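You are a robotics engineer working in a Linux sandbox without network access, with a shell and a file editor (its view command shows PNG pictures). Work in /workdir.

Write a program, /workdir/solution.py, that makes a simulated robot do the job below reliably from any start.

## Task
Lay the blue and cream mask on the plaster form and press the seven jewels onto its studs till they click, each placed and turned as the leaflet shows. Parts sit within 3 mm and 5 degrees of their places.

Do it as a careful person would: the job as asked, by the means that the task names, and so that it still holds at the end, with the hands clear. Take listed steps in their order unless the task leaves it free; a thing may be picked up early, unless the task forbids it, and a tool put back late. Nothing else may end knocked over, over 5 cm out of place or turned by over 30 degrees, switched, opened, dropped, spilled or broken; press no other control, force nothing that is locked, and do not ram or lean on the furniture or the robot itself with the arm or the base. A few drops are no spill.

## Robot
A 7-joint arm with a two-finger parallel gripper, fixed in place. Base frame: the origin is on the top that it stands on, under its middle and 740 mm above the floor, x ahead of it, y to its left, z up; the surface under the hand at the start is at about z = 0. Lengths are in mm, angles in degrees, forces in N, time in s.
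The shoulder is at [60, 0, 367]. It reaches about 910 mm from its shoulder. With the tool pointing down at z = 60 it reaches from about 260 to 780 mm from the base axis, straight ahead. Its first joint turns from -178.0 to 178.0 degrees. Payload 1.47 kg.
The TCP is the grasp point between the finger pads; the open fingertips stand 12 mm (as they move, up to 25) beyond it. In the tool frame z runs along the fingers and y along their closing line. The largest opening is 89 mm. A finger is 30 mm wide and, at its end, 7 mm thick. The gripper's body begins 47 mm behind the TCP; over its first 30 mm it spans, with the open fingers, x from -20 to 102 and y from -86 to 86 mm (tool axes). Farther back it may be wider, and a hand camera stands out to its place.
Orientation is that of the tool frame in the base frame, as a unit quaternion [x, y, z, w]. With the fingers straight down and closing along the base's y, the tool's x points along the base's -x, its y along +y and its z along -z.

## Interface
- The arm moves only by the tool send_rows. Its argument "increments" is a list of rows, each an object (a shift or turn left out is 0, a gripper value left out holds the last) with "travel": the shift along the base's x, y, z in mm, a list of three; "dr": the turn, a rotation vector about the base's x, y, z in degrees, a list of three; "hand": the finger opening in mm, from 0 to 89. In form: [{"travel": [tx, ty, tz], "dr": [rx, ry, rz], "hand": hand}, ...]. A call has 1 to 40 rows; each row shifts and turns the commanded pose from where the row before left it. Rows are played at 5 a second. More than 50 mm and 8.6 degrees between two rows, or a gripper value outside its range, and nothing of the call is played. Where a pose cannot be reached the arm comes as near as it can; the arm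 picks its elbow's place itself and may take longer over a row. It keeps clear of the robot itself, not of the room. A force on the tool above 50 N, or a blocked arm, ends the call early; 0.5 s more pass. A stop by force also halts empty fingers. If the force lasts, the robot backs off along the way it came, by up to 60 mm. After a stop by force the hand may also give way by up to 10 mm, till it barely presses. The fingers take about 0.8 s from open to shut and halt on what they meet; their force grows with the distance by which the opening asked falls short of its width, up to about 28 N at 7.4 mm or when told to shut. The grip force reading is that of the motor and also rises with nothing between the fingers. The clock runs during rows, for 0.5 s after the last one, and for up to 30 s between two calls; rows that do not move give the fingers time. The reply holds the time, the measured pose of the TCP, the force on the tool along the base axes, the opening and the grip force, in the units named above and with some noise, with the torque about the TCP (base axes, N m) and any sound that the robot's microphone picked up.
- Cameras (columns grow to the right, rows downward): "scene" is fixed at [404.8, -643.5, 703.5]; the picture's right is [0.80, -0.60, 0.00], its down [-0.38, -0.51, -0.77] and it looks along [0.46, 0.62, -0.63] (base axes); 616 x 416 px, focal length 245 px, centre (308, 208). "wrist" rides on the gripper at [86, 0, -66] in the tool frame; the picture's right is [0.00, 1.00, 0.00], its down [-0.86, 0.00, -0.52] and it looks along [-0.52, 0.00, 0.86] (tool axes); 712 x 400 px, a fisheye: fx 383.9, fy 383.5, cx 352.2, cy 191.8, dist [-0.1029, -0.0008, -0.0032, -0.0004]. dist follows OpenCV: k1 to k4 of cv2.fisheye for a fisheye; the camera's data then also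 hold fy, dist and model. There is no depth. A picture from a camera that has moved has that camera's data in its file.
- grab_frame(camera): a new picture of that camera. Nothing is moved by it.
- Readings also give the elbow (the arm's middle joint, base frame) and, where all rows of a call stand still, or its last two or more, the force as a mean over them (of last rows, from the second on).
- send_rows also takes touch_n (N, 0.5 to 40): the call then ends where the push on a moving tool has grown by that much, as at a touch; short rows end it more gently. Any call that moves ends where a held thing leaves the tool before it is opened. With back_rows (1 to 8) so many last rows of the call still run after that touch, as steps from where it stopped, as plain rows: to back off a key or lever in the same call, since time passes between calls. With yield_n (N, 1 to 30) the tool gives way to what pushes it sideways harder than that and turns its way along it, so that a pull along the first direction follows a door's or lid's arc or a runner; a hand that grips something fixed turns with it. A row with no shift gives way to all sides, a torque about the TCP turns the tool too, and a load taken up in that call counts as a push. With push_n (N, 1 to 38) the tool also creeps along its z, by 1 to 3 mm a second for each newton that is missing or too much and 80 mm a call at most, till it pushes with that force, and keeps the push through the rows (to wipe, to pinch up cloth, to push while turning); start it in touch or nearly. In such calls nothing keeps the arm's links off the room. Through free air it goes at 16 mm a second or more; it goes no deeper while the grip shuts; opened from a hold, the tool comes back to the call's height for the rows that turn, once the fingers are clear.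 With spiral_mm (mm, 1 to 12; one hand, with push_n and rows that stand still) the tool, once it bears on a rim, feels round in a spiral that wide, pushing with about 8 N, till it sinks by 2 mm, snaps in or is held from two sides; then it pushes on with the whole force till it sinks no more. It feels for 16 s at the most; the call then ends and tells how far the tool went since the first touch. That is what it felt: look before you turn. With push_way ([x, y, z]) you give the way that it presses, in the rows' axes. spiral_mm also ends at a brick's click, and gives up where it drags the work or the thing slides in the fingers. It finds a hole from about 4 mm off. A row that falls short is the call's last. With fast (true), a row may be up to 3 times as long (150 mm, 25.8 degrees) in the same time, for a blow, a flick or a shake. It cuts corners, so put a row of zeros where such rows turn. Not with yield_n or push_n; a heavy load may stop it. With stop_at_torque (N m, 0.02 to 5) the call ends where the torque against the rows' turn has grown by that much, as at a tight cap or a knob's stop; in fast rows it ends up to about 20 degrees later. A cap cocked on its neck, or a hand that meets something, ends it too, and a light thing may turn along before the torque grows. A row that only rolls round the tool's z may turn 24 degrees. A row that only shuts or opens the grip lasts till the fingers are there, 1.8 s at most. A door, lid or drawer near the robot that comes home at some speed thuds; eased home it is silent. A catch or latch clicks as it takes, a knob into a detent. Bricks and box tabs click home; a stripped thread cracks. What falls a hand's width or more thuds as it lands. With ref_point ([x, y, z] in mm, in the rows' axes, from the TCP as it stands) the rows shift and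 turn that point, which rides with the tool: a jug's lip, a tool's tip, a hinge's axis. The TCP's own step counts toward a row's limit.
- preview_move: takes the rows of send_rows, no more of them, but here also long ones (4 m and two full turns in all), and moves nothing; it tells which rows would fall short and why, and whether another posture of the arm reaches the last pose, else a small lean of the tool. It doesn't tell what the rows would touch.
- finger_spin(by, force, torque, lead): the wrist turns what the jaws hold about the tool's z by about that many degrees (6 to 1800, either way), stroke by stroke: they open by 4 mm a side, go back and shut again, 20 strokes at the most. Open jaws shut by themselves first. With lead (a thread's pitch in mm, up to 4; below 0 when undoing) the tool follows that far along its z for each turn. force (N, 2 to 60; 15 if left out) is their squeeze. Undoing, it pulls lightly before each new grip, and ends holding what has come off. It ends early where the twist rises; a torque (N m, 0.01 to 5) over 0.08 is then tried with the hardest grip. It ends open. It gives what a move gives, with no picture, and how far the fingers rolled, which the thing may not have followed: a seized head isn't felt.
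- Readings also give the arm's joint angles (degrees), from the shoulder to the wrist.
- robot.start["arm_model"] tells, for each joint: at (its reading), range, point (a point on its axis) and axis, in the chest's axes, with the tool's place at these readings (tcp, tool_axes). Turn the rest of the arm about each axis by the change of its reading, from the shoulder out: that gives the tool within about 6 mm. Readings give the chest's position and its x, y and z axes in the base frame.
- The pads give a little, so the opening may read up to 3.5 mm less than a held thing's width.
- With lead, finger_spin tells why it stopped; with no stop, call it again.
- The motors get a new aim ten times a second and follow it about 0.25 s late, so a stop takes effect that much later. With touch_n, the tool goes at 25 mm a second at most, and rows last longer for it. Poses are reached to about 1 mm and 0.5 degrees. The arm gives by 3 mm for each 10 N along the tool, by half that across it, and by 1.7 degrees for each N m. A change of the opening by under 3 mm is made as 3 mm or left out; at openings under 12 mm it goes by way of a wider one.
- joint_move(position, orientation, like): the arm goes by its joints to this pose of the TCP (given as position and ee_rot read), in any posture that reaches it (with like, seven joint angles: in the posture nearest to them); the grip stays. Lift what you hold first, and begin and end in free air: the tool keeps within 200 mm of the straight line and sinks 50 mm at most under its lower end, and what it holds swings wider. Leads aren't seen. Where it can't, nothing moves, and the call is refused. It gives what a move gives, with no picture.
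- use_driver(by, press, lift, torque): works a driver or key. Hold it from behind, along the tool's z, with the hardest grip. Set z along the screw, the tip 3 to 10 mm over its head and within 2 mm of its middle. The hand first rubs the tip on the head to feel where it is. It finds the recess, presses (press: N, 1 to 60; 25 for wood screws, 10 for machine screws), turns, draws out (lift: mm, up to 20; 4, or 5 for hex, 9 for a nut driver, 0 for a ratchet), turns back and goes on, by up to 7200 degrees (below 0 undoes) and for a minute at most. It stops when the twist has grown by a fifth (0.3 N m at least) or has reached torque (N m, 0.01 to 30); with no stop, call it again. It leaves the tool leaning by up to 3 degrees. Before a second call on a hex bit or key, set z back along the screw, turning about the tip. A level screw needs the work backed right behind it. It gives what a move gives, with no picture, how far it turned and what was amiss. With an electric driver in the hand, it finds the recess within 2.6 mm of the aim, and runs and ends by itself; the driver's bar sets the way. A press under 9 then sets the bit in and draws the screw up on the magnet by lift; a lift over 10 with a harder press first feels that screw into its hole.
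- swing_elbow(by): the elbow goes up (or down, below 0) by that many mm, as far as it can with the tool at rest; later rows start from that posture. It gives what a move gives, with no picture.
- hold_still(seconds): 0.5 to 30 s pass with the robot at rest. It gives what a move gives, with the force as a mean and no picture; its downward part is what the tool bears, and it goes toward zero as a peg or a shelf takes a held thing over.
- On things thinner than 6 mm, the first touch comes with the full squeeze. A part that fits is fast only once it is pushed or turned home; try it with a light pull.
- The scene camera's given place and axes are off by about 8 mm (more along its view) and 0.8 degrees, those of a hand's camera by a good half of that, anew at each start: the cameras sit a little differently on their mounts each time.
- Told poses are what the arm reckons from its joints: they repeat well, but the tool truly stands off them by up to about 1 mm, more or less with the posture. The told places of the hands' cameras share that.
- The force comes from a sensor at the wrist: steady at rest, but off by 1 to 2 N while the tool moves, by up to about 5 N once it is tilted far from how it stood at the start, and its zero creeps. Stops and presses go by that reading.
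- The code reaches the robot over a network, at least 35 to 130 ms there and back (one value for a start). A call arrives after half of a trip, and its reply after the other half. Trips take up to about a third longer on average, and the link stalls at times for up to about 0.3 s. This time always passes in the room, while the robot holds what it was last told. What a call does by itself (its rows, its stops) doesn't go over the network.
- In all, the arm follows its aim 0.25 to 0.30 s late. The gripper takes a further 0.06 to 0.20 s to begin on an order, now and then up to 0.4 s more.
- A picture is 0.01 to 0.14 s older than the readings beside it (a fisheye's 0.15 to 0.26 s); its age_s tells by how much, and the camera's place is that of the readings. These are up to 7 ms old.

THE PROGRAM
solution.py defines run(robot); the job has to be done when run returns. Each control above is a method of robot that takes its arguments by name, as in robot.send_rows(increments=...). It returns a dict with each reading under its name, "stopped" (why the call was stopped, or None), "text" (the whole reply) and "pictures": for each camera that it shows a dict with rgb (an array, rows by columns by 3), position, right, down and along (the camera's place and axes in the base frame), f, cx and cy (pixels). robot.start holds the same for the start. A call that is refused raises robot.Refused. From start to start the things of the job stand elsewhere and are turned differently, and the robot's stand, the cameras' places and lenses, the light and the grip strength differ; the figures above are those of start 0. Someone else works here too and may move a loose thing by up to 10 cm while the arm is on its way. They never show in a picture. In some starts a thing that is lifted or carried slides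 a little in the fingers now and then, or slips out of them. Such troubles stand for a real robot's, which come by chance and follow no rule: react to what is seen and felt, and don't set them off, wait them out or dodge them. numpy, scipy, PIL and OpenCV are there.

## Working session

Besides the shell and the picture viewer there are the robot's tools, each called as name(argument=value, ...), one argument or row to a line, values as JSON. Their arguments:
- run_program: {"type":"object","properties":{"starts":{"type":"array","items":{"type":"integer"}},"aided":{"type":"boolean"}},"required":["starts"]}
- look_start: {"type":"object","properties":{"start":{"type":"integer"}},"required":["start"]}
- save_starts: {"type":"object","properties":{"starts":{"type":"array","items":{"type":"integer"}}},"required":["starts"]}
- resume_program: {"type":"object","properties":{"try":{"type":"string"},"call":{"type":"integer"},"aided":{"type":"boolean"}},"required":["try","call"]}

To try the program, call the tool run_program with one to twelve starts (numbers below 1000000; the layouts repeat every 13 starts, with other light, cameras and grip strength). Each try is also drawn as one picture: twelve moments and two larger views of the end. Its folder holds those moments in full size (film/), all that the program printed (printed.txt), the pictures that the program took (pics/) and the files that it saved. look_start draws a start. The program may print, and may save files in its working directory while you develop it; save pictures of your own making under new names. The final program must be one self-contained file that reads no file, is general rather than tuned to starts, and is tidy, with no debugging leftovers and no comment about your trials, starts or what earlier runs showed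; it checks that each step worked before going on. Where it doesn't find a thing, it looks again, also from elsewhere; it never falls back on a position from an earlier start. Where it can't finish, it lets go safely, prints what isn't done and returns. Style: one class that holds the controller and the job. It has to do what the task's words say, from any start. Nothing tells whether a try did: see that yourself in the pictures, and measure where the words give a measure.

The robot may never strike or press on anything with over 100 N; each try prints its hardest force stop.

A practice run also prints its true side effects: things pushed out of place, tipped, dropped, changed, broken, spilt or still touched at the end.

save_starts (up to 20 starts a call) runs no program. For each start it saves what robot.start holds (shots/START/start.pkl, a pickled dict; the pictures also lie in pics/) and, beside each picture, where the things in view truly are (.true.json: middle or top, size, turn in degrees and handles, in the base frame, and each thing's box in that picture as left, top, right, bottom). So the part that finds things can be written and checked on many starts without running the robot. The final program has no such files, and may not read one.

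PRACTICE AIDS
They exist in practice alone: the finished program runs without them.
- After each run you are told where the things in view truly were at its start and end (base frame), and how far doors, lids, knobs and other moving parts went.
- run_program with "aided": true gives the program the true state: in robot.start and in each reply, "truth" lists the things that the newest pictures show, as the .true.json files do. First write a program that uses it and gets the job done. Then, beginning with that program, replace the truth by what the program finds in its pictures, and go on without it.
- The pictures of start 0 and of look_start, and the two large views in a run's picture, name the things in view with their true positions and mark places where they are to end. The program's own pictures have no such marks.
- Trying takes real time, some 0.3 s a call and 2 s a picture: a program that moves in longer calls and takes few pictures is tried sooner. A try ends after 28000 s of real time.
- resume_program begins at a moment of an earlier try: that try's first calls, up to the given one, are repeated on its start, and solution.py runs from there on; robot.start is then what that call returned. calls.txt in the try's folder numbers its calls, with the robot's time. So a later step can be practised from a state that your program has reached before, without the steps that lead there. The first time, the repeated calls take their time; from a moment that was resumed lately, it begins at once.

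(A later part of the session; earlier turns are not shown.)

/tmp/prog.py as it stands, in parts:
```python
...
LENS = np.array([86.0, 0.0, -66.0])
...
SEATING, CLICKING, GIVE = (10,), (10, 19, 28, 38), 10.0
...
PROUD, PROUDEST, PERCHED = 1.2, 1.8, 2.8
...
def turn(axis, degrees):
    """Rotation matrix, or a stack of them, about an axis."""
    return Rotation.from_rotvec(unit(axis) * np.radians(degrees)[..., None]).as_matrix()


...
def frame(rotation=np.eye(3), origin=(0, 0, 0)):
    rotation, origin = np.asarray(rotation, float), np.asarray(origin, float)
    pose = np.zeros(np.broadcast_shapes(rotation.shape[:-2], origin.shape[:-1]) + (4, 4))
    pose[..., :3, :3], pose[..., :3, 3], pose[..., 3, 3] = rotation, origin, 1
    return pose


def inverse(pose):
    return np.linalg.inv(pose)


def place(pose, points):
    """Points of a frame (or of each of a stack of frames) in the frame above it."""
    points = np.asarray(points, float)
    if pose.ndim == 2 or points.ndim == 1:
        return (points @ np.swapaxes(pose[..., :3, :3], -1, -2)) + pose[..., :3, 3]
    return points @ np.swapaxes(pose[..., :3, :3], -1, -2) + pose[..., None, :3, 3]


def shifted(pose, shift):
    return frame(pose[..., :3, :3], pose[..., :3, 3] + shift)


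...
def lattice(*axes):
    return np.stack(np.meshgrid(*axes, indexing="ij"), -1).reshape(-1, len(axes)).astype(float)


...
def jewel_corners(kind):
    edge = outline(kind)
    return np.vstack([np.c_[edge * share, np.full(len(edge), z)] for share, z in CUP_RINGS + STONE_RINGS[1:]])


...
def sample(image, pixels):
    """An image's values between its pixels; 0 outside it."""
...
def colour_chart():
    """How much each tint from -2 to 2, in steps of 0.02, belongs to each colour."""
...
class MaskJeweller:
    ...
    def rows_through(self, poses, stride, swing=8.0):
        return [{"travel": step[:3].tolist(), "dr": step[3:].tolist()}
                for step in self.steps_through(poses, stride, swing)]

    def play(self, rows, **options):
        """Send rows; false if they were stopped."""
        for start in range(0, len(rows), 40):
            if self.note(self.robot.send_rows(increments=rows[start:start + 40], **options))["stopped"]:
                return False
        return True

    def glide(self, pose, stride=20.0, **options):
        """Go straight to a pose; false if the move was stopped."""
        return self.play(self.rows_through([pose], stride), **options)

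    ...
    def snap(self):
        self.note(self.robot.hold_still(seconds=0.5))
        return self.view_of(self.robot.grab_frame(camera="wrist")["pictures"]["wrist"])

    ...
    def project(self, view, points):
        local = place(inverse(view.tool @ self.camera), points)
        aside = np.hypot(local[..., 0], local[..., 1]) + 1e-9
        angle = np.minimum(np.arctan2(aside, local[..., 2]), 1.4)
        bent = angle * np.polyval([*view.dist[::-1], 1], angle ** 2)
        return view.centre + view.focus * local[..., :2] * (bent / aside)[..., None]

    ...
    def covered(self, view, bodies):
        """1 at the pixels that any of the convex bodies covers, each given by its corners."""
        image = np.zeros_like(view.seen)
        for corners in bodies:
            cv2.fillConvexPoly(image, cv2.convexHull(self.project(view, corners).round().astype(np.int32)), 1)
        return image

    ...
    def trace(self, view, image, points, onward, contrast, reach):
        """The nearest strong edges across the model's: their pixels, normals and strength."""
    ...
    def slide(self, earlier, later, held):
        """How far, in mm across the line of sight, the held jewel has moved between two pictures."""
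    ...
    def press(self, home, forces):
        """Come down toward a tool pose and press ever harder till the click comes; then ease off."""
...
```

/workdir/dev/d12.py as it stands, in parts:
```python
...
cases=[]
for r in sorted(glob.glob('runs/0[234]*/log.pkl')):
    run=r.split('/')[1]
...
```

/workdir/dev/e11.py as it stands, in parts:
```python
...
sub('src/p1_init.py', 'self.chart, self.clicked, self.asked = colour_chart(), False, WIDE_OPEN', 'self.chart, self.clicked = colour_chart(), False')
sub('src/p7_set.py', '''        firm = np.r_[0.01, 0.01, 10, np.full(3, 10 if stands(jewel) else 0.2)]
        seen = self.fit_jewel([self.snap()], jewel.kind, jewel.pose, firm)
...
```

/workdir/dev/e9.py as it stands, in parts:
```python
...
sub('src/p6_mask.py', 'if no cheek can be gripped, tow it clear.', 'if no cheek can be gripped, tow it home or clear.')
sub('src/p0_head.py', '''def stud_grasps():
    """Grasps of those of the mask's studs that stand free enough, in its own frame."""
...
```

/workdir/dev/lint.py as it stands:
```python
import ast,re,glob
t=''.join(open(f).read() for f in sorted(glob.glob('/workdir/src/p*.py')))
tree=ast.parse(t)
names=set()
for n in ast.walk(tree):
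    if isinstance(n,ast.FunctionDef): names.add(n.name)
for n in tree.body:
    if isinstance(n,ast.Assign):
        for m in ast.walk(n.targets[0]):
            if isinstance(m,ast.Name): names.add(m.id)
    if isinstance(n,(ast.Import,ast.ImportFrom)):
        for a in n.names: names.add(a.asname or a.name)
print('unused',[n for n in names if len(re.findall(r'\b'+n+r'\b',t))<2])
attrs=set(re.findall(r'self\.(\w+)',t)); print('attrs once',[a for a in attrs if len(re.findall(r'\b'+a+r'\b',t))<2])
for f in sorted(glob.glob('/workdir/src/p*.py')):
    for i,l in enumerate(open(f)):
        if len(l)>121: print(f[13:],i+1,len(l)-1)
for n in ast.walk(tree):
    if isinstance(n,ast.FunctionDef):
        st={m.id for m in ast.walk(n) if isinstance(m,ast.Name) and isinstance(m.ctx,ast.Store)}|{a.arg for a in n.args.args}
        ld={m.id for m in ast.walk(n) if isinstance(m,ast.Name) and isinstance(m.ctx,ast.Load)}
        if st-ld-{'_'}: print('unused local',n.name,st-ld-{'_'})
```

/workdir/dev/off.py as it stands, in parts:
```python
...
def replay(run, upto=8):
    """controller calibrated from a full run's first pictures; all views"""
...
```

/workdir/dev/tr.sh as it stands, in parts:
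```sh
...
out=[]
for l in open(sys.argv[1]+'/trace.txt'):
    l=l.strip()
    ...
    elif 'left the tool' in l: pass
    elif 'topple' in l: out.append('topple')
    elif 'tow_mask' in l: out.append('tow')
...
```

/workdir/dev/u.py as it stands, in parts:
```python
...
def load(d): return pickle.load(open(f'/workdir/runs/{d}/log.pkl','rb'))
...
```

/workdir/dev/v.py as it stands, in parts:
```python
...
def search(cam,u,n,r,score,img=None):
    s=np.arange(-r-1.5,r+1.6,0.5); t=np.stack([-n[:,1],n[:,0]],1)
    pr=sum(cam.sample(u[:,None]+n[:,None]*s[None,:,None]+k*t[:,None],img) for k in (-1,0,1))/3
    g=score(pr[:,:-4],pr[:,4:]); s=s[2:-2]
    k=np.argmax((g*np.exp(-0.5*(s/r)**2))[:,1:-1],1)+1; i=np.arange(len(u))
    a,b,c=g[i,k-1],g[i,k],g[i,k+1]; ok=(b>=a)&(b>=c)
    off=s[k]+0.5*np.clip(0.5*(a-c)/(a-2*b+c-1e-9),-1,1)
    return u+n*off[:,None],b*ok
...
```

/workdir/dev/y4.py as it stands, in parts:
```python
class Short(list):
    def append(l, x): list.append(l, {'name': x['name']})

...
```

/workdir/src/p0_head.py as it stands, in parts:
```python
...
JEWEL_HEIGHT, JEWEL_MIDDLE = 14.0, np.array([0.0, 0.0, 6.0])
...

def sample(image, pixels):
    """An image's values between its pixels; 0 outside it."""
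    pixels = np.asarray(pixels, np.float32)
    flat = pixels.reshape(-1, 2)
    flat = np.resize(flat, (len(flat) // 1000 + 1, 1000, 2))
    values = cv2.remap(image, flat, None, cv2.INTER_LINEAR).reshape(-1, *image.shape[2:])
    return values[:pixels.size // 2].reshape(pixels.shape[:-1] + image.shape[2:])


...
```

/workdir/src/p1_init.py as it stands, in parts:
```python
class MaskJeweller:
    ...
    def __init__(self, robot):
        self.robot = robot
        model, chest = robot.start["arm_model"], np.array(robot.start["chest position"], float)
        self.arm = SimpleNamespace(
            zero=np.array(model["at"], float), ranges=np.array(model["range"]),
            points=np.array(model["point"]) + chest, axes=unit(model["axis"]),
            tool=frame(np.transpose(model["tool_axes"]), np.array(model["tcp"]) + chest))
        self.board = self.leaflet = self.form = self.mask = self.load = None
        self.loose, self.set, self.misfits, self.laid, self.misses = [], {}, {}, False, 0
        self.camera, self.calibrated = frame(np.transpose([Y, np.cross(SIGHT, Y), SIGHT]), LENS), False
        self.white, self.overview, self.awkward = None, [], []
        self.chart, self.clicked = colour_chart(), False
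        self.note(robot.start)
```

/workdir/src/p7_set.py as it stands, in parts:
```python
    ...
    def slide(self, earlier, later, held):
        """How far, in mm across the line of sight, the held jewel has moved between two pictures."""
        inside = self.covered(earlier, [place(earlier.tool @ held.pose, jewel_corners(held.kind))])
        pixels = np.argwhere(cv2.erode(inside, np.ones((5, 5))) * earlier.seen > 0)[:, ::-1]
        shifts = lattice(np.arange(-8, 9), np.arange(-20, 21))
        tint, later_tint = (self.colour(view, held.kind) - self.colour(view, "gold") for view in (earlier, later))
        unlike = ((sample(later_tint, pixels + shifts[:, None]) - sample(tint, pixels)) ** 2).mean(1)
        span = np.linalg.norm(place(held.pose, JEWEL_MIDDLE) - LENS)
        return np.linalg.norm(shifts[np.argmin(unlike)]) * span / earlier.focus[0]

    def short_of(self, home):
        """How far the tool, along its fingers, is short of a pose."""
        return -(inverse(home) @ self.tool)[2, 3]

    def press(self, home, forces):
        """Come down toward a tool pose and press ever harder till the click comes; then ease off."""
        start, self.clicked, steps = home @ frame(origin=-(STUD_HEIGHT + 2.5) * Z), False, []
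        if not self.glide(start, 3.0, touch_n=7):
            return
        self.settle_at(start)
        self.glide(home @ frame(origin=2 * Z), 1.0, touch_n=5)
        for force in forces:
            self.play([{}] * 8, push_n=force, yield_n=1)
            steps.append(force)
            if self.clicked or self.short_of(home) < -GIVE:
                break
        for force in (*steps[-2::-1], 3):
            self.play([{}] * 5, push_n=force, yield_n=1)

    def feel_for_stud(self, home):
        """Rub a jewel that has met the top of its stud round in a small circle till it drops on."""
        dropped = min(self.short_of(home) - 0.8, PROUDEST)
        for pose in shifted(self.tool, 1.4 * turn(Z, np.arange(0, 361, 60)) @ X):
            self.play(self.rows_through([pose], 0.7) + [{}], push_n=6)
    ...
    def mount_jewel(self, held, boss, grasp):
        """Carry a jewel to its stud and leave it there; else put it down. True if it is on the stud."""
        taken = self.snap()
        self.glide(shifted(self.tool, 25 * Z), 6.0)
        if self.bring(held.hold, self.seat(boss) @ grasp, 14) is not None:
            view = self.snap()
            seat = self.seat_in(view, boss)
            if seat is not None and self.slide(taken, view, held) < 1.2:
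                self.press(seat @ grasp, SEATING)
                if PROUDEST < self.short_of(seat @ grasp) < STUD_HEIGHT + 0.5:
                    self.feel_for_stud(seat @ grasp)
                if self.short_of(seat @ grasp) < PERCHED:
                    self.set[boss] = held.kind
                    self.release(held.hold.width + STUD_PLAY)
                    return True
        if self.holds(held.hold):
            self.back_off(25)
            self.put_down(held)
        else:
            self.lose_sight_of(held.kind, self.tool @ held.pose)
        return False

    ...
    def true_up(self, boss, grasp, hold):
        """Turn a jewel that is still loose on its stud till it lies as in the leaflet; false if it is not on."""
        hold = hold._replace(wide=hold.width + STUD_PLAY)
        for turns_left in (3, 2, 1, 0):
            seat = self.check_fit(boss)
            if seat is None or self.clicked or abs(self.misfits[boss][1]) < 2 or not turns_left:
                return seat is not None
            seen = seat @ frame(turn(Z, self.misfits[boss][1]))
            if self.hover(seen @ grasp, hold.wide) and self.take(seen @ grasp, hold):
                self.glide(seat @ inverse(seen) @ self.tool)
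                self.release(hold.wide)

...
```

View /workdir/pics/a.png

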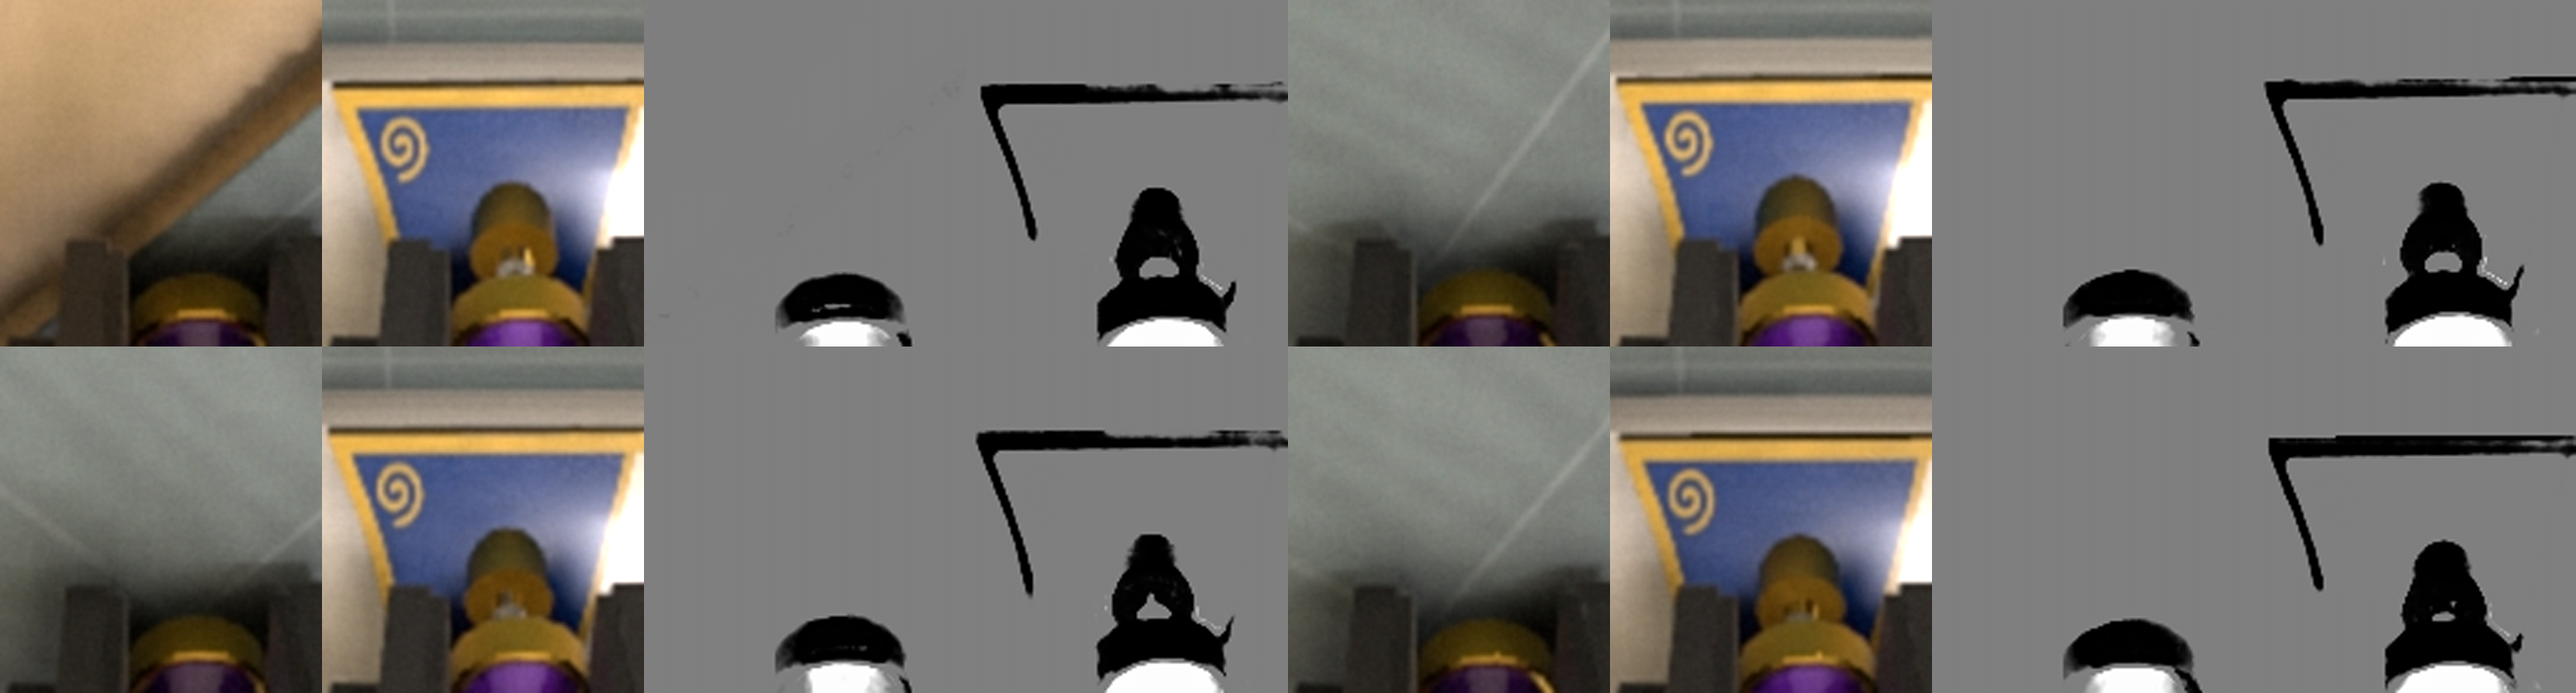

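```bash
cd /workdir; cat > /tmp/a.py <<'E'
from dev.off import *
import re,os
out=[]
for d in sorted(glob.glob('runs/04[5-8]_*')+glob.glob('runs/05[01]_*')):
    run=d.split('/')[1]
    if not os.path.exists(d+'/log.pkl'): continue
    lines=[l for l in open(d+'/trace.txt') if '] slide ' in l]
    try: s,get,L=replay(run)
    except Exception as e: print(run,e); continue
    if 'camera' not in L[0].get('state',{}): continue
    for l in lines:
        n=int(re.match(r'\[\d+\|(\d+)',l).group(1))
        a,b=get(n-2),get(n-1)
        def held(v):
            T=sorted([t for t in v.truth if t['name'].endswith('jewel')],key=lambda t:np.linalg.norm(place(inverse(v.tool),t['centre'])-[0,0,21]))
            return T[0]
        ta,tb=held(a),held(b); kind=ta['name'].split()[0]
        pa,pb=place(inverse(a.tool),ta['centre']),place(inverse(b.tool),tb['centre'])
        pose=inverse(a.tool)@frame(turn(Z,ta['yaw']),[*ta['centre'][:2],ta['centre'][2]-7])
        if kind=='red': pose=pose@frame(origin=(0,-3.1,0))
        inside=s.covered(a,[place(a.tool@pose,jewel_corners(kind))])
        u=[s.project(a,place(a.tool,p)) for p in (pa,pb)]
        sl=(slice(200,400),slice(280,430))
        out.append(dict(run=run,n=n,old=float(l.split()[2]),kind=kind,a=a.rgb[sl].astype(np.uint8),b=b.rgb[sl].astype(np.uint8),inside=inside[sl],seen=a.seen[sl],true=(u[1]-u[0])*np.linalg.norm(pa-LENS)/384,scale=np.linalg.norm(pa-LENS)/384,white=s.white))
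pickle.dump(out,open('dev/slides.pkl','wb')); print(len(out))
E
dev/py /tmp/a.py
```

```text
132
```

```bash
cd /workdir; cat > /tmp/b.py <<'E'
from dev.off import *
D=pickle.load(open('dev/slides.pkl','rb'))
def feat(rgb,off=12):
    log=np.log(cv2.GaussianBlur(np.float32(rgb),(0,0),0.8)+off)
    return log[...,[0,2]]-log[...,1:2]
def est(d,er=5,off=12,mode='ncc'):
    px=np.argwhere(cv2.erode(d['inside'],np.ones((er,er)))*d['seen']>0)[:,::-1]
    shifts=lattice(np.arange(-3,4),np.arange(-20,21))
    A,B=feat(d['a'],off),feat(d['b'],off)
    if mode=='grad':
        A,B=[np.dstack([np.gradient(I,axis=0),np.gradient(I,axis=1)]) for I in (A,B)]
    a=sample(A,px); b=sample(B,px+shifts[:,None])
    a=a-a.mean(0); b=b-b.mean(1,keepdims=True)
    c=(a*b).sum((1,2))/np.sqrt((a*a).sum()*(b*b).sum((1,2)))
    k=np.argmax(c); return shifts[k]*d['scale'],c[k]
for kw in (dict(),dict(off=4),dict(mode='grad'),dict(mode='grad',off=4),dict(mode='grad',er=3)):
    E=[est(d,**kw) for d in D]; v=np.array([e[0][1] for e in E]); t=np.array([d['true'][1] for d in D])
    print(kw,'rms',np.sqrt(np.mean((v-t)**2)).round(2),'n>1.2',(abs(v)>1.2).sum(),'min c',np.min([e[1] for e in E]).round(2), 'median abs',np.median(abs(v)).round(2))
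    for d,e in zip(D,E):
        if abs(e[0][1])>0.9 or abs(d['true'][1])>1.3: print('    ',d['run'],d['n'],d['kind'],'old',d['old'],'true',d['true'].round(1),'est',e[0].round(1),round(float(e[1]),2))
E
dev/py /tmp/b.py
```

```text
{} rms 0.75 n>1.2 6 min c 0.27 median abs 0.31
     047_start114 52 green old 3.2 true [0.5 3.2] est [0.3 3.2] 0.83
     047_start116 96 orange old 0.4 true [-0.4 -0.3] est [-0.3 -1.5] 0.66
     048_start118 53 green old 1.6 true [0.8 1.3] est [-0.3  1.3] 0.88
     048_start121 111 orange old 1.6 true [ 1.2 -1.2] est [ 0.3 -1.9] 0.58
     048_start122 88 green old 0.7 true [ 0.5 -0.8] est [ 0. -1.] 0.89
     048_start122 112 orange old 0.4 true [ 0.2 -0. ] est [0.3 6.2] 0.55
     051_start127 190 orange old 0.3 true [0.5 0. ] est [ 0.6 -1.2] 0.49
{'off': 4} rms 0.49 n>1.2 3 min c 0.46 median abs 0.0
     047_start114 52 green old 3.2 true [0.5 3.2] est [0.3 3.2] 0.83
     047_start116 96 orange old 0.4 true [-0.4 -0.3] est [-0.3 -0.9] 0.67
     048_start118 53 green old 1.6 true [0.8 1.3] est [0.  1.3] 0.86
     048_start121 111 orange old 1.6 true [ 1.2 -1.2] est [ 0.  -1.6] 0.73
     048_start122 88 green old 0.7 true [ 0.5 -0.8] est [ 0. -1.] 0.89
     051_start127 190 orange old 0.3 true [0.5 0. ] est [ 0.3 -0.9] 0.67
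{'mode': 'grad'} rms 0.46 n>1.2 3 min c 0.36 median abs 0.0
     047_start114 52 green old 3.2 true [0.5 3.2] est [0.3 3.2] 0.53
     048_start118 53 green old 1.6 true [0.8 1.3] est [0.  1.3] 0.57
     048_start121 111 orange old 1.6 true [ 1.2 -1.2] est [ 0.  -1.6] 0.73
     048_start122 88 green old 0.7 true [ 0.5 -0.8] est [ 0. -1.] 0.68
     048_start122 104 purple old 1.0 true [-0.3 -0.1] est [ 0. -1.] 0.74
{'mode': 'grad', 'off': 4} rms 0.47 n>1.2 3 min c 0.36 median abs 0.0
     047_start114 52 green old 3.2 true [0.5 3.2] est [0.3 2.9] 0.51
     048_start118 53 green old 1.6 true [0.8 1.3] est [0.  1.3] 0.54
     048_start121 111 orange old 1.6 true [ 1.2 -1.2] est [ 0.  -1.6] 0.76
     048_start122 88 green old 0.7 true [ 0.5 -0.8] est [ 0. -1.] 0.66
{'mode': 'grad', 'er': 3} rms 0.46 n>1.2 3 min c 0.37 median abs 0.0
     047_start114 52 green old 3.2 true [0.5 3.2] est [0.3 2.9] 0.52
     048_start118 53 green old 1.6 true [0.8 1.3] est [0.  1.6] 0.58
     048_start121 111 orange old 1.6 true [ 1.2 -1.2] est [ 0.  -1.6] 0.72
     048_start122 88 green old 0.7 true [ 0.5 -0.8] est [ 0. -1.] 0.66
     048_start122 104 purple old 1.0 true [-0.3 -0.1] est [ 0. -1.] 0.71
```

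```bash
cd /workdir; grep -n "^def sample" -A12 src/p0_head.py; cat > /tmp/e.py <<'E'
from dev.sub import *
cut('p7_set.py','''        shifts = lattice(np.arange(-8, 9), np.arange(-20, 21))''','''    def short_of''','''        shifts = lattice(np.arange(-3, 4), np.arange(-20, 21))
        before, after = sample(tint_slopes(earlier.rgb), pixels), sample(tint_slopes(later.rgb), pixels + shifts[:, None])
        alike = (before * after).sum((1, 2)) / np.linalg.norm(after, axis=(1, 2))
        span = np.linalg.norm(place(held.pose, JEWEL_MIDDLE) - LENS)
        return np.linalg.norm(shifts[np.argmax(alike)]) * span / earlier.focus[0]

''')
sub('p7_set.py','''        before, after = sample(tint_slopes(earlier.rgb), pixels), sample(tint_slopes(later.rgb), pixels + shifts[:, None])
''','''        before = sample(tint_slopes(earlier.rgb), pixels)
        after = sample(tint_slopes(later.rgb), pixels + shifts[:, None])
''')
sub('p0_head.py','''def sample(''','''def tint_slopes(rgb):
    """How the tint changes from pixel to pixel, whatever the light."""
    log = np.log(cv2.GaussianBlur(rgb, (0, 0), 0.8) + 6)
    return np.dstack(np.gradient(log[..., [0, 2]] - log[..., 1:2], axis=(0, 1)))


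def sample(''')
E
dev/py /tmp/e.py; python3 dev/lint.py; cat > /tmp/b.py <<'E'
from dev.off import *
D=pickle.load(open('dev/slides.pkl','rb'))
for d in D:
    px=np.argwhere(cv2.erode(d['inside'],np.ones((5,5)))*d['seen']>0)[:,::-1]
    shifts=lattice(np.arange(-3,4),np.arange(-20,21))
    a=sample(tint_slopes(np.float32(d['a'])),px); b=sample(tint_slopes(np.float32(d['b'])),px+shifts[:,None])
    c=(a*b).sum((1,2))/np.linalg.norm(b,axis=(1,2)); e=shifts[np.argmax(c)]*d['scale']
    if np.linalg.norm(e)>.8: print(d['run'],d['n'],d['kind'],d['true'].round(1),e.round(1))
E
dev/py /tmp/b.py
```

```text
339:def sample(image, pixels):
340-    """An image's values between its pixels; 0 outside it."""
341-    pixels = np.asarray(pixels, np.float32)
342-    flat = pixels.reshape(-1, 2)
343-    flat = np.resize(flat, (len(flat) // 1000 + 1, 1000, 2))
344-    values = cv2.remap(image, flat, None, cv2.INTER_LINEAR).reshape(-1, *image.shape[2:])
345-    return values[:pixels.size // 2].reshape(pixels.shape[:-1] + image.shape[2:])
346-
347-
348-def floor_grid(pose, half, cell):
349-    """Rows and columns of points on the table, along a pose's axes."""
350-    x, y = np.meshgrid(*(np.arange(-reach, reach + 1, cell) for reach in half))
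351-    return place(levelled(pose, 0), np.stack([x, y, 0 * x], -1))
unused ['__init__']
attrs once []
unused local board_edges {'eye'}
unused local finger_edges {'eye'}
047_start114 52 green [0.5 3.2] [0.3 2.9]
048_start118 53 green [0.8 1.3] [0.  1.3]
048_start121 111 orange [ 1.2 -1.2] [ 0.  -1.6]
048_start122 88 green [ 0.5 -0.8] [ 0. -1.]
```

```bash
cd /workdir; grep -n "" runs/048_start120/trace.txt | sed -n '68,125p' | cut -c1-190
```

```text
68:[404|73] check_fit misfit 4: 0.4/0.0 {0 t0 z46}
69:[409|74] measure_mask moved [ 0.8 -0.   0. ] [-0.   0.  -0.4] 1.00
70:[418] press top True t:-6.4 t:1.4 10:7.6 19:8.3! 10:8.3 3:7.9 -> [-0.7  1.1  7.9] [0.2 0.  0. ]
71:[430|77] find_mask [ 598.4 -157.8   24.3] yaw -85.0 tilt 0.2{blue a [ 598 -158   46] y-85 t0} 0.90
72:[430|77] follow_form rel seat [-0.2  0.4 -0.7] [ 0.4 -0.2  0. ]
73:[430|77] inspect {1 t0 z60} {-1 t0 z58} {0 t0 z58} {0 t0 z45} {0 t0 z45} least share 0.53
74:[442|78] take True want 16.0 got 16.3
75:[446|79] play stopped: stopped in row 5: the held thing left the tool; the commanded pose is now the measured one
76:[446|79] travel FAILED [ 569.  -214.3   95.9] yaw 5.4 tilt 179.4 stopped in row 5: the held thing left the tool; the commanded pose is now the measured one
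77:[457|82] find_mask [ 598.4 -158.2   24.4] yaw -85.1 tilt 0.2{blue a [ 598 -158   46] y-85 t0} 0.93
78:[457|82] follow_form rel seat [-0.   0.6 -0.8] [ 0.1 -0.1 -0.1]
79:[457|82] inspect {1 t0 z60} {-1 t0 z58} {0 t0 z58} {0 t0 z45} {0 t0 z45} least share 0.53
80:[463|83] straighten 
81:[469|85] identify orange [ 254.  -314.4    8.6] yaw 71.4 tilt 0.4 share 0.87 views 3{orange [ 254 -314   16] y-109 t0}
82:[481|86] take True want 16.0 got 16.3
83:[487|88] measure_mask moved [-0.2  0.7  0. ] [-0.  0. -0.] 0.87
84:[487|88] slide 0.3 [ 2.3 -0.3 20.5] y1 t0 > [ 3.1  0.1 20.3] y0 t0
85:[494] press seat False t:-7.0 t:-0.5 10:-0.2 3:-0.2 -> [-1.   0.  -0.2] [-0.   0.5 -0.1]
86:[502|89] measure_mask moved [-0.1  0.1  0.1] [-0.1  0.   0. ] 0.97
87:[502|89] check_fit misfit 5: 0.3/-0.8 {0 t0 z55}
88:[507|90] measure_mask moved [-0.1  0.3  0. ] [-0.   0.   0.1] 0.94
89:[518] press top True t:-7.3 t:-0.2 10:0.0 19:0.4 28:1.6! 19:1.5 10:1.4 3:1.2 -> [-0.2  1.1  1.2] [ 0.7 -0.4  0.3]
90:[530|93] find_mask [ 598.5 -158.4   24.5] yaw -84.9 tilt 0.0{blue a [ 599 -158   46] y-85 t0} 0.94
91:[530|93] follow_form rel seat [ 0.3  0.6 -0.8] [0.1 0.3 0.2]
92:[530|93] inspect {1 t0 z60} {-1 t0 z58} {0 t0 z58} {0 t0 z45} {0 t0 z45} {-1 t0 z54} least share 0.56
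93:[542|94] take True want 16.0 got 16.3
94:[548|96] measure_mask moved [0.1 0.5 0.1] [-0.   0.  -0.1] 0.85
95:[548|96] slide 0.3 [ 3.1  0.3 20.8] y-90 t0 > [ 2.9 -0.8 20.6] y-90 t0
96:[555] press seat False t:-7.0 t:0.3 10:5.1 3:4.4 -> [-0.6 -5.5  4.4] [-0.1  0.7 -0.2]
97:[563|97] measure_mask moved [-0.4  0.   0.1] [-0.   0.  -0.2] 0.96
98:[563|97] check_fit NONE
99:[572|100] find_mask [ 598.4 -158.2   24.5] yaw -85.1 tilt 0.1{blue a [ 599 -158   46] y-85 t0} 0.95
100:[572|100] follow_form rel seat [ 0.1  0.4 -0.7] [-0.1  0.2 -0. ]
101:[572|100] inspect {1 t0 z60} {-1 t0 z58} {0 t0 z58} {0 t0 z45} {0 t0 z45} {-1 t0 z54} least share -0.36
102:[580|102] straighten 
103:[586|104] look_round (0, 3)
104:[610|112] look_round (1, 8)
105:[612|112] straighten 
106:[621|115] identify orange [580.1  15.3  14.1] yaw -74.4 tilt 172.9 share 0.91 views 3{orange [581  15   7] y106 t180}
107:[621|115] plan_righting orange tilt 173 hand 37 pitch -136
108:[633|116] take True want 19.1 got 19.6
109:   let go at tilt, fall, off (74, 2.3, 2.9) [ 172.  -394.1   20.5] yaw -102.5 tilt 74.0 hand 62
110:[653|120] identify orange [ 148.4 -394.2   -0.3] yaw 10.7 tilt 0.2 share 0.88 views 3{orange [ 148 -394    7] y10 t0}
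111:[665|121] take True want 16.0 got 16.3
112:[671|123] measure_mask moved [-0.   0.6  0. ] [-0.  0. -0.] 0.89
113:[671|123] slide 1.6 [ 3.3 -0.4 20.3] y91 t0 > [ 3.2 -0.7 20.9] y90 t0
114:   let go at tilt, fall, off (0, 0.3, -39.7) [ 451.4 -200.1    9.3] yaw 63.4 tilt 0.1 hand 0
115:[691|127] find_mask [ 598.5 -158.2   24.5] yaw -85.1 tilt 0.1{blue a [ 599 -158   46] y-85 t0} 0.94
116:[691|127] follow_form rel seat [-0.3  0.5 -0.9] [ 0.3 -0.1 -0. ]
117:[691|127] inspect {1 t0 z60} {-1 t0 z58} {0 t0 z58} {0 t0 z45} {0 t0 z45} {-1 t0 z54} least share 0.08
118:[700|130] identify orange [ 450.9 -199.6    8.7] yaw 64.1 tilt 0.3 share 0.84 views 3{orange [ 451 -200   16] y63 t0}
119:[712|131] take True want 16.0 got 16.3
120:[718|133] measure_mask moved [0.1 0.3 0.1] [-0.   0.  -0.2] 0.87
121:[718|133] slide 0.6 [ 3.1 -0.3 20.5] y89 t0 > [ 3.6  0.  20.3] y90 t0
122:[725] press seat False t:-6.8 t:0.8 10:5.0 3:4.7 -> [-0.2 -4.9  4.7] [ 0.   0.4 -0.2]
123:[733|134] measure_mask moved [-0.3  0.1  0.1] [-0.  -0.  -0.5] 0.97
124:[733|134] check_fit misfit 6: 0.0/-1.3 {-1 t0 z55}
125:[738|135] measure_mask moved [-0.6  0.7  0. ] [-0.  -0.  -0.5] 0.95
```

```bash
cd /workdir; cat > /tmp/e.py <<'E'
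from dev.sub import *
sub('p7_set.py','''            self.play([{}] * 5, push_n=force, yield_n=1)

''','''            self.play([{}] * 5, push_n=force, yield_n=1)
        if -GIVE < self.short_of(home) < -PROUDEST:
            # A form that overhangs the board has tipped under the push: let it swing back gently.
            self.glide(home @ frame(origin=-PROUD / 2 * Z), 1.0)

''')
E
dev/py /tmp/e.py; python3 dev/lint.py; dev/mk.sh full; grep -n "" runs/048_start125/trace.txt | sed -n '/\[507/,$p' | cut -c1-190 | head -90
```

```text
unused ['__init__']
attrs once []
unused local board_edges {'eye'}
unused local finger_edges {'eye'}
83:[507|90] play stopped: stopped in row 7: the force on the tool changed by as much as was asked; the commanded pose now lies on the row's line, as far along as the tool got
84:   let go at tilt, fall, off (0, 1.1, -39.4) [ 514.3 -225.7   10.1] yaw -131.3 tilt 0.1 hand 0
85:[512|90] straighten 
86:[521|93] identify purple [ 514.9 -226.     9.9] yaw 0.7 tilt 4.9 share 0.73 views 3{purple [ 514 -226   16] y-61 t0}
87:[531|94] take True want 19.0 got 18.8
88:[537|96] measure_mask moved [-1.4 -0.1  0. ] [-0.  -0.  -0.2] 0.66
89:[537|96] slide 0.5 [-3.9 -0.  20.6] y-33 t0 > [-2.9 -0.4 20.9] y-33 t0
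90:[544] press seat True t:-8.0 t:-2.4 10:1.1! 3:1.0 -> [-1.1  0.5  1. ] [ 0.1  0.2 -0.1]
91:[552|97] measure_mask moved [-1.4  0.8 -0. ] [ 0.   0.  -0.2] 0.96
92:[552|97] check_fit misfit 4: 0.1/-0.0 {0 t0 z45}
93:[561|100] find_mask [427.5 -46.6  24.9] yaw 121.6 tilt 0.1{blue a [427 -46  46] y122 t0} 0.92
94:[561|100] follow_form rel seat [-0.7  0.5 -0.9] [-0.2 -0.4  0. ]
95:[561|100] inspect {-1 t0 z60} {-2 t0 z58} {0 t0 z58} {0 t0 z45} {0 t0 z45} least share 0.40
96:[573|101] take True want 16.0 got 16.5
97:[579|103] measure_mask moved [ 0.3 -0.8 -0. ] [ 0.  -0.  -0.1] 0.74
98:[579|103] slide 0.0 [-6.7 -0.2 22.1] y-90 t0 > [-7.3 -0.3 21.7] y-90 t0
99:[586] press seat False t:-7.7 t:-0.2 10:-0.1 3:0.2 -> [-0.4  0.1  0.2] [ 0.1 -0.  -0.1]
100:[593|103] straighten 
101:[596|104] measure_mask moved [ 0.3 -0.2  0.1] [ 0.  -0.   0.1] 0.98
102:[596|104] check_fit misfit 5: 0.4/0.5 {0 t0 z55}
103:[602|105] measure_mask moved [ 0.4 -0.6  0. ] [ 0.  -0.  -0.1] 0.87
104:[613] press top True t:-6.7 t:0.1 10:0.4 19:0.5 28:1.5! 19:1.4 10:1.4 3:1.5 -> [-2.1 -1.7  1.5] [-0.1 -0.1  0. ]
105:[625|108] find_mask [427.2 -46.   25.2] yaw 121.9 tilt 0.1{blue a [427 -46  47] y122 t0} 0.92
106:[625|108] follow_form rel seat [ 0.6  0.5 -0.5] [0.2 0.3 0.3]
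107:[625|108] inspect {-1 t0 z61} {-2 t0 z58} {0 t0 z58} {0 t0 z45} {0 t0 z45} {0 t0 z54} least share 0.48
108:[625|108] plan_righting orange tilt 124 hand 5 pitch -128
109:[637|109] take True want 16.0 got 16.8
110:   let go at tilt, fall, off (74, -1.3, 2.1) [ 525.5 -301.2   15.4] yaw 137.2 tilt 73.7 hand 54
111:[656|112] straighten 
112:[659|113] identify orange [ 512.  -331.3   14.3] yaw -1.8 tilt 175.9 share 0.96 views 3{orange [ 512 -331    7] y-2 t180}
113:[659|113] plan_righting orange tilt 176 hand 58 pitch 120
114:[662|114] take_jewel FAILED (-0.53, [2.3, 0.4])
115:[671|117] identify orange [ 512.1 -331.4   14.3] yaw -0.0 tilt 174.0 share 0.94 views 3{orange [ 512 -331    7] y-2 t180}
116:[671|117] plan_righting orange tilt 174 hand 62 pitch 112
117:[673|117] straighten 
118:[676|118] take_jewel FAILED (-0.37, [1.4, 0.2])
119:[685|121] identify orange [ 512.8 -329.8   14.1] yaw -1.4 tilt 168.8 share 0.61 views 3{orange [ 512 -331    7] y-2 t180}
120:[685|121] plan_righting orange tilt 169 hand 34 pitch -136
121:[687|121] straighten 
122:[697|122] take True want 16.0 got 16.8
123:   let go at tilt, fall, off (74, 6.6, 2.6) [ 525.4 -301.9   23.3] yaw 136.8 tilt 73.9 hand 62
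124:[717|126] identify orange [ 513.4 -306.2    8.7] yaw 111.9 tilt 89.1 share 0.88 views 3{orange [ 520 -303    8] y114 t90}
125:[717|126] plan_righting orange tilt 89 hand 5 pitch 88
126:[727|127] take True want 16.0 got 16.5
127:   let go at tilt, fall, off (74, -1.3, 3.3) [ 525.  -302.4   15.4] yaw 136.8 tilt 73.9 hand 14
128:[747|131] identify orange [ 524.2 -299.7   13.5] yaw -38.1 tilt 140.5 share 0.65 views 3{orange [ 525 -303    7] y135 t180}
129:[747|131] plan_righting orange tilt 140 hand 13 pitch -136
130:[759|132] take True want 19.4 got 20.5
131:   let go at tilt, fall, off (74, -1.4, 3.0) [ 525.2 -302.2   17. ] yaw 157.0 tilt 73.9 hand 62
132:[779|136] identify orange [ 504.1 -315.3   -0.3] yaw 68.9 tilt 0.1 share 0.85 views 3{orange [ 504 -315    7] y-20 t0}
133:[791|137] take True want 16.0 got 16.5
134:[797|139] measure_mask moved [-0.2 -0.9  0. ] [0. 0. 0.] 0.75
135:[797|139] slide 0.3 [-3.8 -0.3 19.7] y-0 t0 > [-4.4  0.  20.2] y0 t0
136:[804] press seat False t:-7.6 t:0.4 10:0.7 3:0.4 -> [-0.4 -0.3  0.4] [-0.3 -0.2  0.3]
137:[812|140] measure_mask moved [-0.3 -0.4 -0. ] [-0.   0.  -0.2] 0.99
138:[812|140] check_fit misfit 6: 0.7/0.9 {0 t0 z55}
139:[817|141] measure_mask moved [-0.6 -0.9 -0. ] [ 0.   0.  -0.1] 0.86
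140:[826] press top True t:-7.3 t:0.5 10:0.7 19:1.9! 10:1.8 3:1.8 -> [-0.1 -0.3  1.8] [ 0.2 -0.4 -0.3]
141:[838|144] find_mask [427.7 -46.4  25. ] yaw 121.6 tilt 0.2{blue a [428 -46  46] y122 t0} 0.94
142:[838|144] follow_form rel seat [ 0.   0.4 -0.6] [-0.1  0.1  0. ]
143:[838|144] inspect {-1 t0 z60} {-2 t0 z58} {0 t0 z58} {0 t0 z45} {0 t0 z45} {0 t0 z54} {-1 t0 z54} least share 0.44
```

run_program(
  starts=[131,132,133,140],
  aided=true,
)

```text
start 131: the program ran to its end; ended at 1028 s after 620 calls; force stops 0; side effects: none; picture: runs/052_start131/film.png
truly, at the start (base frame, mm): plaster face form middle [425.0, 155.0, 36.0], turned -79.0 degrees; blue and cream mask middle [145.0, 315.0, 32.0], turned -174.0 degrees; red teardrop jewel middle [710.0, 171.0, 16.0], turned 150.0 degrees; green pointed jewel middle [635.0, 229.0, 16.0], turned -34.0 degrees; green pointed jewel middle [722.0, 403.0, 16.0], turned -168.0 degrees; purple round jewel middle [653.0, 406.0, 16.0], turned 177.0 degrees; purple round jewel middle [426.0, 292.0, 16.0], turned -39.0 degrees; orange square jewel middle [712.0, 251.0, 16.0], turned -78.0 degrees; orange square jewel middle [517.0, 268.0, 16.0], turned 127.0 degrees; jewel project board middle [380.0, 289.0, 5.0], turned 2.0 degrees; jewel leaflet middle [333.0, 569.0, 133.0], turned -1.0 degrees
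truly, at the end (base frame, mm): plaster face form middle [425.0, 155.0, 36.0], turned -79.0 degrees; blue and cream mask middle [427.0, 155.0, 46.0], turned -79.0 degrees; red teardrop jewel middle [453.0, 158.0, 67.0], turned -79.0 degrees; green pointed jewel middle [452.0, 118.0, 61.0], turned 101.0 degrees; green pointed jewel middle [438.0, 194.0, 68.0], turned -79.0 degrees; purple round jewel middle [457.0, 82.0, 44.0], turned -113.0 degrees; purple round jewel middle [428.0, 232.0, 58.0], turned 24.0 degrees; orange square jewel middle [406.0, 95.0, 55.0], turned -80.0 degrees; orange square jewel middle [386.0, 200.0, 64.0], turned 102.0 degrees; jewel project board middle [380.0, 289.0, 5.0], turned 2.0 degrees; jewel leaflet middle [333.0, 569.0, 133.0], turned -1.0 degrees
Done: the mask is on the form with all seven jewels.

start 132: the program ran to its end; ended at 1249 s after 764 calls; force stops 0; side effects: none; picture: runs/052_start132/film.png
truly, at the start (base frame, mm): plaster face form middle [418.0, 174.0, 37.0], turned -147.0 degrees; blue and cream mask middle [120.0, 260.0, 32.0], turned 8.0 degrees; red teardrop jewel middle [653.0, 366.0, 16.0], turned -45.0 degrees; green pointed jewel middle [773.0, 270.0, 13.0], turned 18.0 degrees; green pointed jewel middle [568.0, 217.0, 16.0], turned -37.0 degrees; purple round jewel middle [697.0, 190.0, 16.0], turned -170.0 degrees; purple round jewel middle [582.0, 352.0, 16.0], turned -124.0 degrees; orange square jewel middle [731.0, 326.0, 16.0], turned 174.0 degrees; orange square jewel middle [633.0, 458.0, 8.0], turned 99.0 degrees; jewel project board middle [366.0, 288.0, 5.0], turned 2.0 degrees
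truly, at the end (base frame, mm): plaster face form middle [420.0, 174.0, 37.0], turned -147.0 degrees; blue and cream mask middle [421.0, 173.0, 46.0], turned -147.0 degrees; red teardrop jewel middle [435.0, 151.0, 67.0], turned -147.0 degrees; green pointed jewel middle [463.0, 179.0, 64.0], turned 33.0 degrees; green pointed jewel middle [398.0, 136.0, 64.0], turned 33.0 degrees; purple round jewel middle [365.0, 118.0, 52.0], turned -151.0 degrees; purple round jewel middle [494.0, 202.0, 51.0], turned -112.0 degrees; orange square jewel middle [358.0, 170.0, 61.0], turned 123.0 degrees; orange square jewel middle [449.0, 229.0, 61.0], turned 34.0 degrees; jewel project board middle [366.0, 288.0, 5.0], turned 2.0 degrees; jewel leaflet middle [454.0, 575.0, 133.0], turned 2.0 degrees
Done: the mask is on the form with all seven jewels.

start 133: the program ran to its end; ended at 1072 s after 647 calls; force stops 0; side effects: none; picture: runs/052_start133/film.png
truly, at the start (base frame, mm): plaster face form middle [596.0, -157.0, 37.0], turned -85.0 degrees; blue and cream mask middle [820.0, -333.0, 32.0], turned -23.0 degrees; red teardrop jewel middle [287.0, -305.0, 16.0], turned 122.0 degrees; green pointed jewel middle [497.0, -242.0, 16.0], turned 6.0 degrees; green pointed jewel middle [359.0, -243.0, 16.0], turned 61.0 degrees; purple round jewel middle [467.0, -172.0, 16.0], turned -20.0 degrees; purple round jewel middle [370.0, -381.0, 16.0], turned -9.0 degrees; orange square jewel middle [208.0, -303.0, 16.0], turned -112.0 degrees; orange square jewel middle [260.0, -381.0, 16.0], turned -56.0 degrees; jewel leaflet middle [538.0, -566.0, 133.0], turned -178.0 degrees
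truly, at the end (base frame, mm): plaster face form middle [596.0, -157.0, 37.0], turned -85.0 degrees; blue and cream mask middle [598.0, -157.0, 46.0], turned -85.0 degrees; red teardrop jewel middle [624.0, -155.0, 67.0], turned -85.0 degrees; green pointed jewel middle [620.0, -194.0, 64.0], turned -85.0 degrees; green pointed jewel middle [612.0, -117.0, 64.0], turned 97.0 degrees; purple round jewel middle [606.0, -79.0, 51.0], turned -76.0 degrees; purple round jewel middle [620.0, -233.0, 51.0], turned -33.0 degrees; orange square jewel middle [571.0, -214.0, 61.0], turned -85.0 degrees; orange square jewel middle [561.0, -106.0, 61.0], turned 2.0 degrees; jewel project board middle [576.0, -284.0, 5.0], turned -177.0 degrees; jewel leaflet middle [538.0, -566.0, 133.0], turned -178.0 degrees
Done: the mask is on the form with all seven jewels.

start 140: the program ran to its end; ended at 1196 s after 703 calls; force stops 0; side effects: none; picture: runs/052_start140/film.png
truly, at the start (base frame, mm): plaster face form middle [260.0, 259.0, 37.0], turned 0.0 degrees; blue and cream mask middle [14.0, 276.0, 32.0], turned 6.0 degrees; red teardrop jewel middle [657.0, 280.0, 16.0], turned -75.0 degrees; green pointed jewel middle [223.0, 139.0, 7.0], turned -27.0 degrees; green pointed jewel middle [582.0, 344.0, 16.0], turned -142.0 degrees; purple round jewel middle [392.0, 156.0, 11.0], turned -78.0 degrees; purple round jewel middle [420.0, 411.0, 16.0], turned 167.0 degrees; orange square jewel middle [406.0, 195.0, 16.0], turned -26.0 degrees; jewel leaflet middle [224.0, 572.0, 133.0], turned 2.0 degrees; jewel project board middle [260.0, 295.0, 5.0], turned 0.0 degrees
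truly, at the end (base frame, mm): plaster face form middle [261.0, 259.0, 37.0], turned 0.0 degrees; blue and cream mask middle [261.0, 261.0, 46.0], turned 0.0 degrees; red teardrop jewel middle [261.0, 288.0, 67.0], turned -1.0 degrees; green pointed jewel middle [222.0, 280.0, 64.0], turned -1.0 degrees; green pointed jewel middle [300.0, 279.0, 64.0], turned 179.0 degrees; purple round jewel middle [184.0, 277.0, 51.0], turned -169.0 degrees; purple round jewel middle [338.0, 276.0, 52.0], turned 120.0 degrees; orange square jewel middle [207.0, 230.0, 61.0], turned -90.0 degrees; orange square jewel middle [315.0, 229.0, 61.0], turned -1.0 degrees; jewel project board middle [260.0, 295.0, 5.0], turned 0.0 degrees; jewel leaflet middle [224.0, 572.0, 133.0], turned 2.0 degrees
Done: the mask is on the form with all seven jewels.
```

```bash
cd /workdir; sed -i "s/    elif 'topple' in l: out.append('topple')/    elif 'topple' in l: out.append('topple')\n    elif 'feel_for' in l: out.append('feel'+l.split()[-1])/" dev/tr.sh; dev/tr.sh 052
```

```text
== runs/052_start131
carry | s-0.7 m0.3/0 C28 | s-0.9 m0.5/0 C28 put0 | s2.4 m-5.2/-5 m0.7/0 C28 | s-0.7 m0.0/0 C19 | s6.3 m0.0/0 C19 | s-0.2 m-0.7/-1 C19 | s3.7 m0.3/0 C19
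  END {0 t5 z59} {0 t5 z53} {0 t5 z59} {0 t5 z36} {0 t5 z50} {-1 t5 z47} {1 t5 z57} least share 0.52
== runs/052_start132
[110]slip carry 
  [124|36] measure_mask NONE 0.09
 tow carry | s0.2 m2.8/3 m2.5/2 m-0.5/-1 C10 | s1.7C m0.4/0 put7 | s-0.4 m0.2/0 C28 | s3.2 m-0.0/0 C38 | s0.2 m0.0/0 C19 put74 put74 
  [603|101] plan_righting NONE
 topple search | s2.5C m-0.4/0 | s0.6 m0.8/1 C28
  END {0 t0 z60} {0 t0 z58} {0 t0 z58} {0 t0 z45} {0 t0 z45} {0 t0 z54} {1 t0 z54} least share 0.56
== runs/052_start133
carry | s-0.9 m0.4/1 C28 slide1.9 put1 | s-1.0 m-1.0/0 C28 | s1.8 m0.2/1 C28 | s-1.2 m0.0/0 C28 | s6.6 m0.0/0 C19 [504]slip | s-0.8 m-0.9/1 C19 | s4.2 m-0.0/0 C19
  END {0 t0 z60} {0 t0 z58} {2 t0 z58} {0 t0 z45} {0 t0 z45} {0 t0 z54} {-3 t0 z54} least share 0.57
== runs/052_start140
tow carry | s-0.2 m-0.5/0 C28 | s-1.1 m-0.5/-1 C28 put89 | s-0.8 m-0.4/-1 C28 | s0.4 m0.0/0 C19 
  [461|80] play stopped: stopped in row 7: touch
 put20 | s-0.6 m-0.0/0 C28 | s-0.3 m-0.3/-1 C19 put0 | s-0.1 m0.4/0 C19
  END {-1 t0 z60} {-1 t0 z58} {-1 t0 z58} {0 t0 z45} {0 t0 z45} {-1 t0 z54} {0 t0 z54} least share 0.51
```

```bash
cd /workdir; cat > /tmp/a.py <<'E'
import re,glob,collections
H=collections.Counter()
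for f in sorted(glob.glob('runs/04[4-8]*/trace.txt')+glob.glob('runs/05*/trace.txt')):
    last=None;press=None
    for l in open(f):
        m=re.search(r'misfit (\d): ([\d.]+)/([-\d.]+) {(-?\d+)',l)
        if m: last=m; press=None
        if ' press top True' in l: press=l
        if ' inspect ' in l and last and press:
            y=re.findall(r'{(-?\d+) t|(\?)',l)[-1][0]
            if y and int(last.group(1)) not in (3,4):
                d=int(y)-int(last.group(4)); H[abs(int(y))]+=1
                if abs(d)>1 or abs(int(y))>2: print(f[5:18],'boss',last.group(1),'meas',last.group(3),'true',last.group(4),'->',y,press.strip()[20:])
            last=None
print(sorted(H.items()))
E
python3 /tmp/a.py
```

```text
045_start105/ boss 6 meas 0.1 true 0 -> 3  t:-8.0 t:1.0 10:3.5 19:5.1! 10:5.0 3:4.8 -> [ 0.3 -0.9  4.8] [ 0.4 -0.3 -0.1]
048_start120/ boss 6 meas -1.3 true -1 -> -3  t:-6.3 t:1.7 10:5.5 19:6.6 28:7.1! 19:6.9 10:6.7 3:6.8 -> [-1.5 -0.1  6.8] [ 0.9 -0.2  0. ]
052_start133/ boss 6 meas -0.0 true 0 -> -3  t:-6.5 t:0.7 10:4.9 19:6.4! 10:6.3 3:5.9 -> [-1.7 -1.5  2.2] [-0.1 -0.4 -0.3]
[(0, 71), (1, 77), (2, 9), (3, 3)]
```

```bash
cd /workdir; cat > /tmp/e.py <<'E'
from dev.sub import *
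import os
p1=[f for f in os.listdir('/workdir/src') if f.startswith('p1')][0]
sub(p1,'''        self.chart, self.clicked = colour_chart(), False
''','''        self.chart, self.clicked, self.sway = colour_chart(), False, 0 * Z
''')
sub('p7_set.py','''        self.glide(home @ frame(origin=2 * Z), 1.0, touch_n=5)
''','''        way = home @ frame(origin=-PROUD * Z), shifted(home, self.sway) @ frame(origin=2 * Z)
        self.play(self.rows_through(way, 1.0), touch_n=5)
''')
sub('p7_set.py','''            # A form that overhangs the board has tipped under the push: let it swing back gently.
''','''            # A form that overhangs the board has tipped: let it back gently, and follow it in the next press.
            self.sway = (self.tool - home)[:3, 3]
''')
sub('p7_set.py','''        taken = self.snap()
''','''        taken, self.sway = self.snap(), 0 * Z
''')
sub('p7_set.py','''abs(self.misfits[boss][1]) < 2 or''','''abs(self.misfits[boss][1]) < 1.7 or''')
E
dev/py /tmp/e.py; python3 dev/lint.py; dev/mk.sh full
```

```text
unused ['__init__']
attrs once []
unused local board_edges {'eye'}
unused local finger_edges {'eye'}
```

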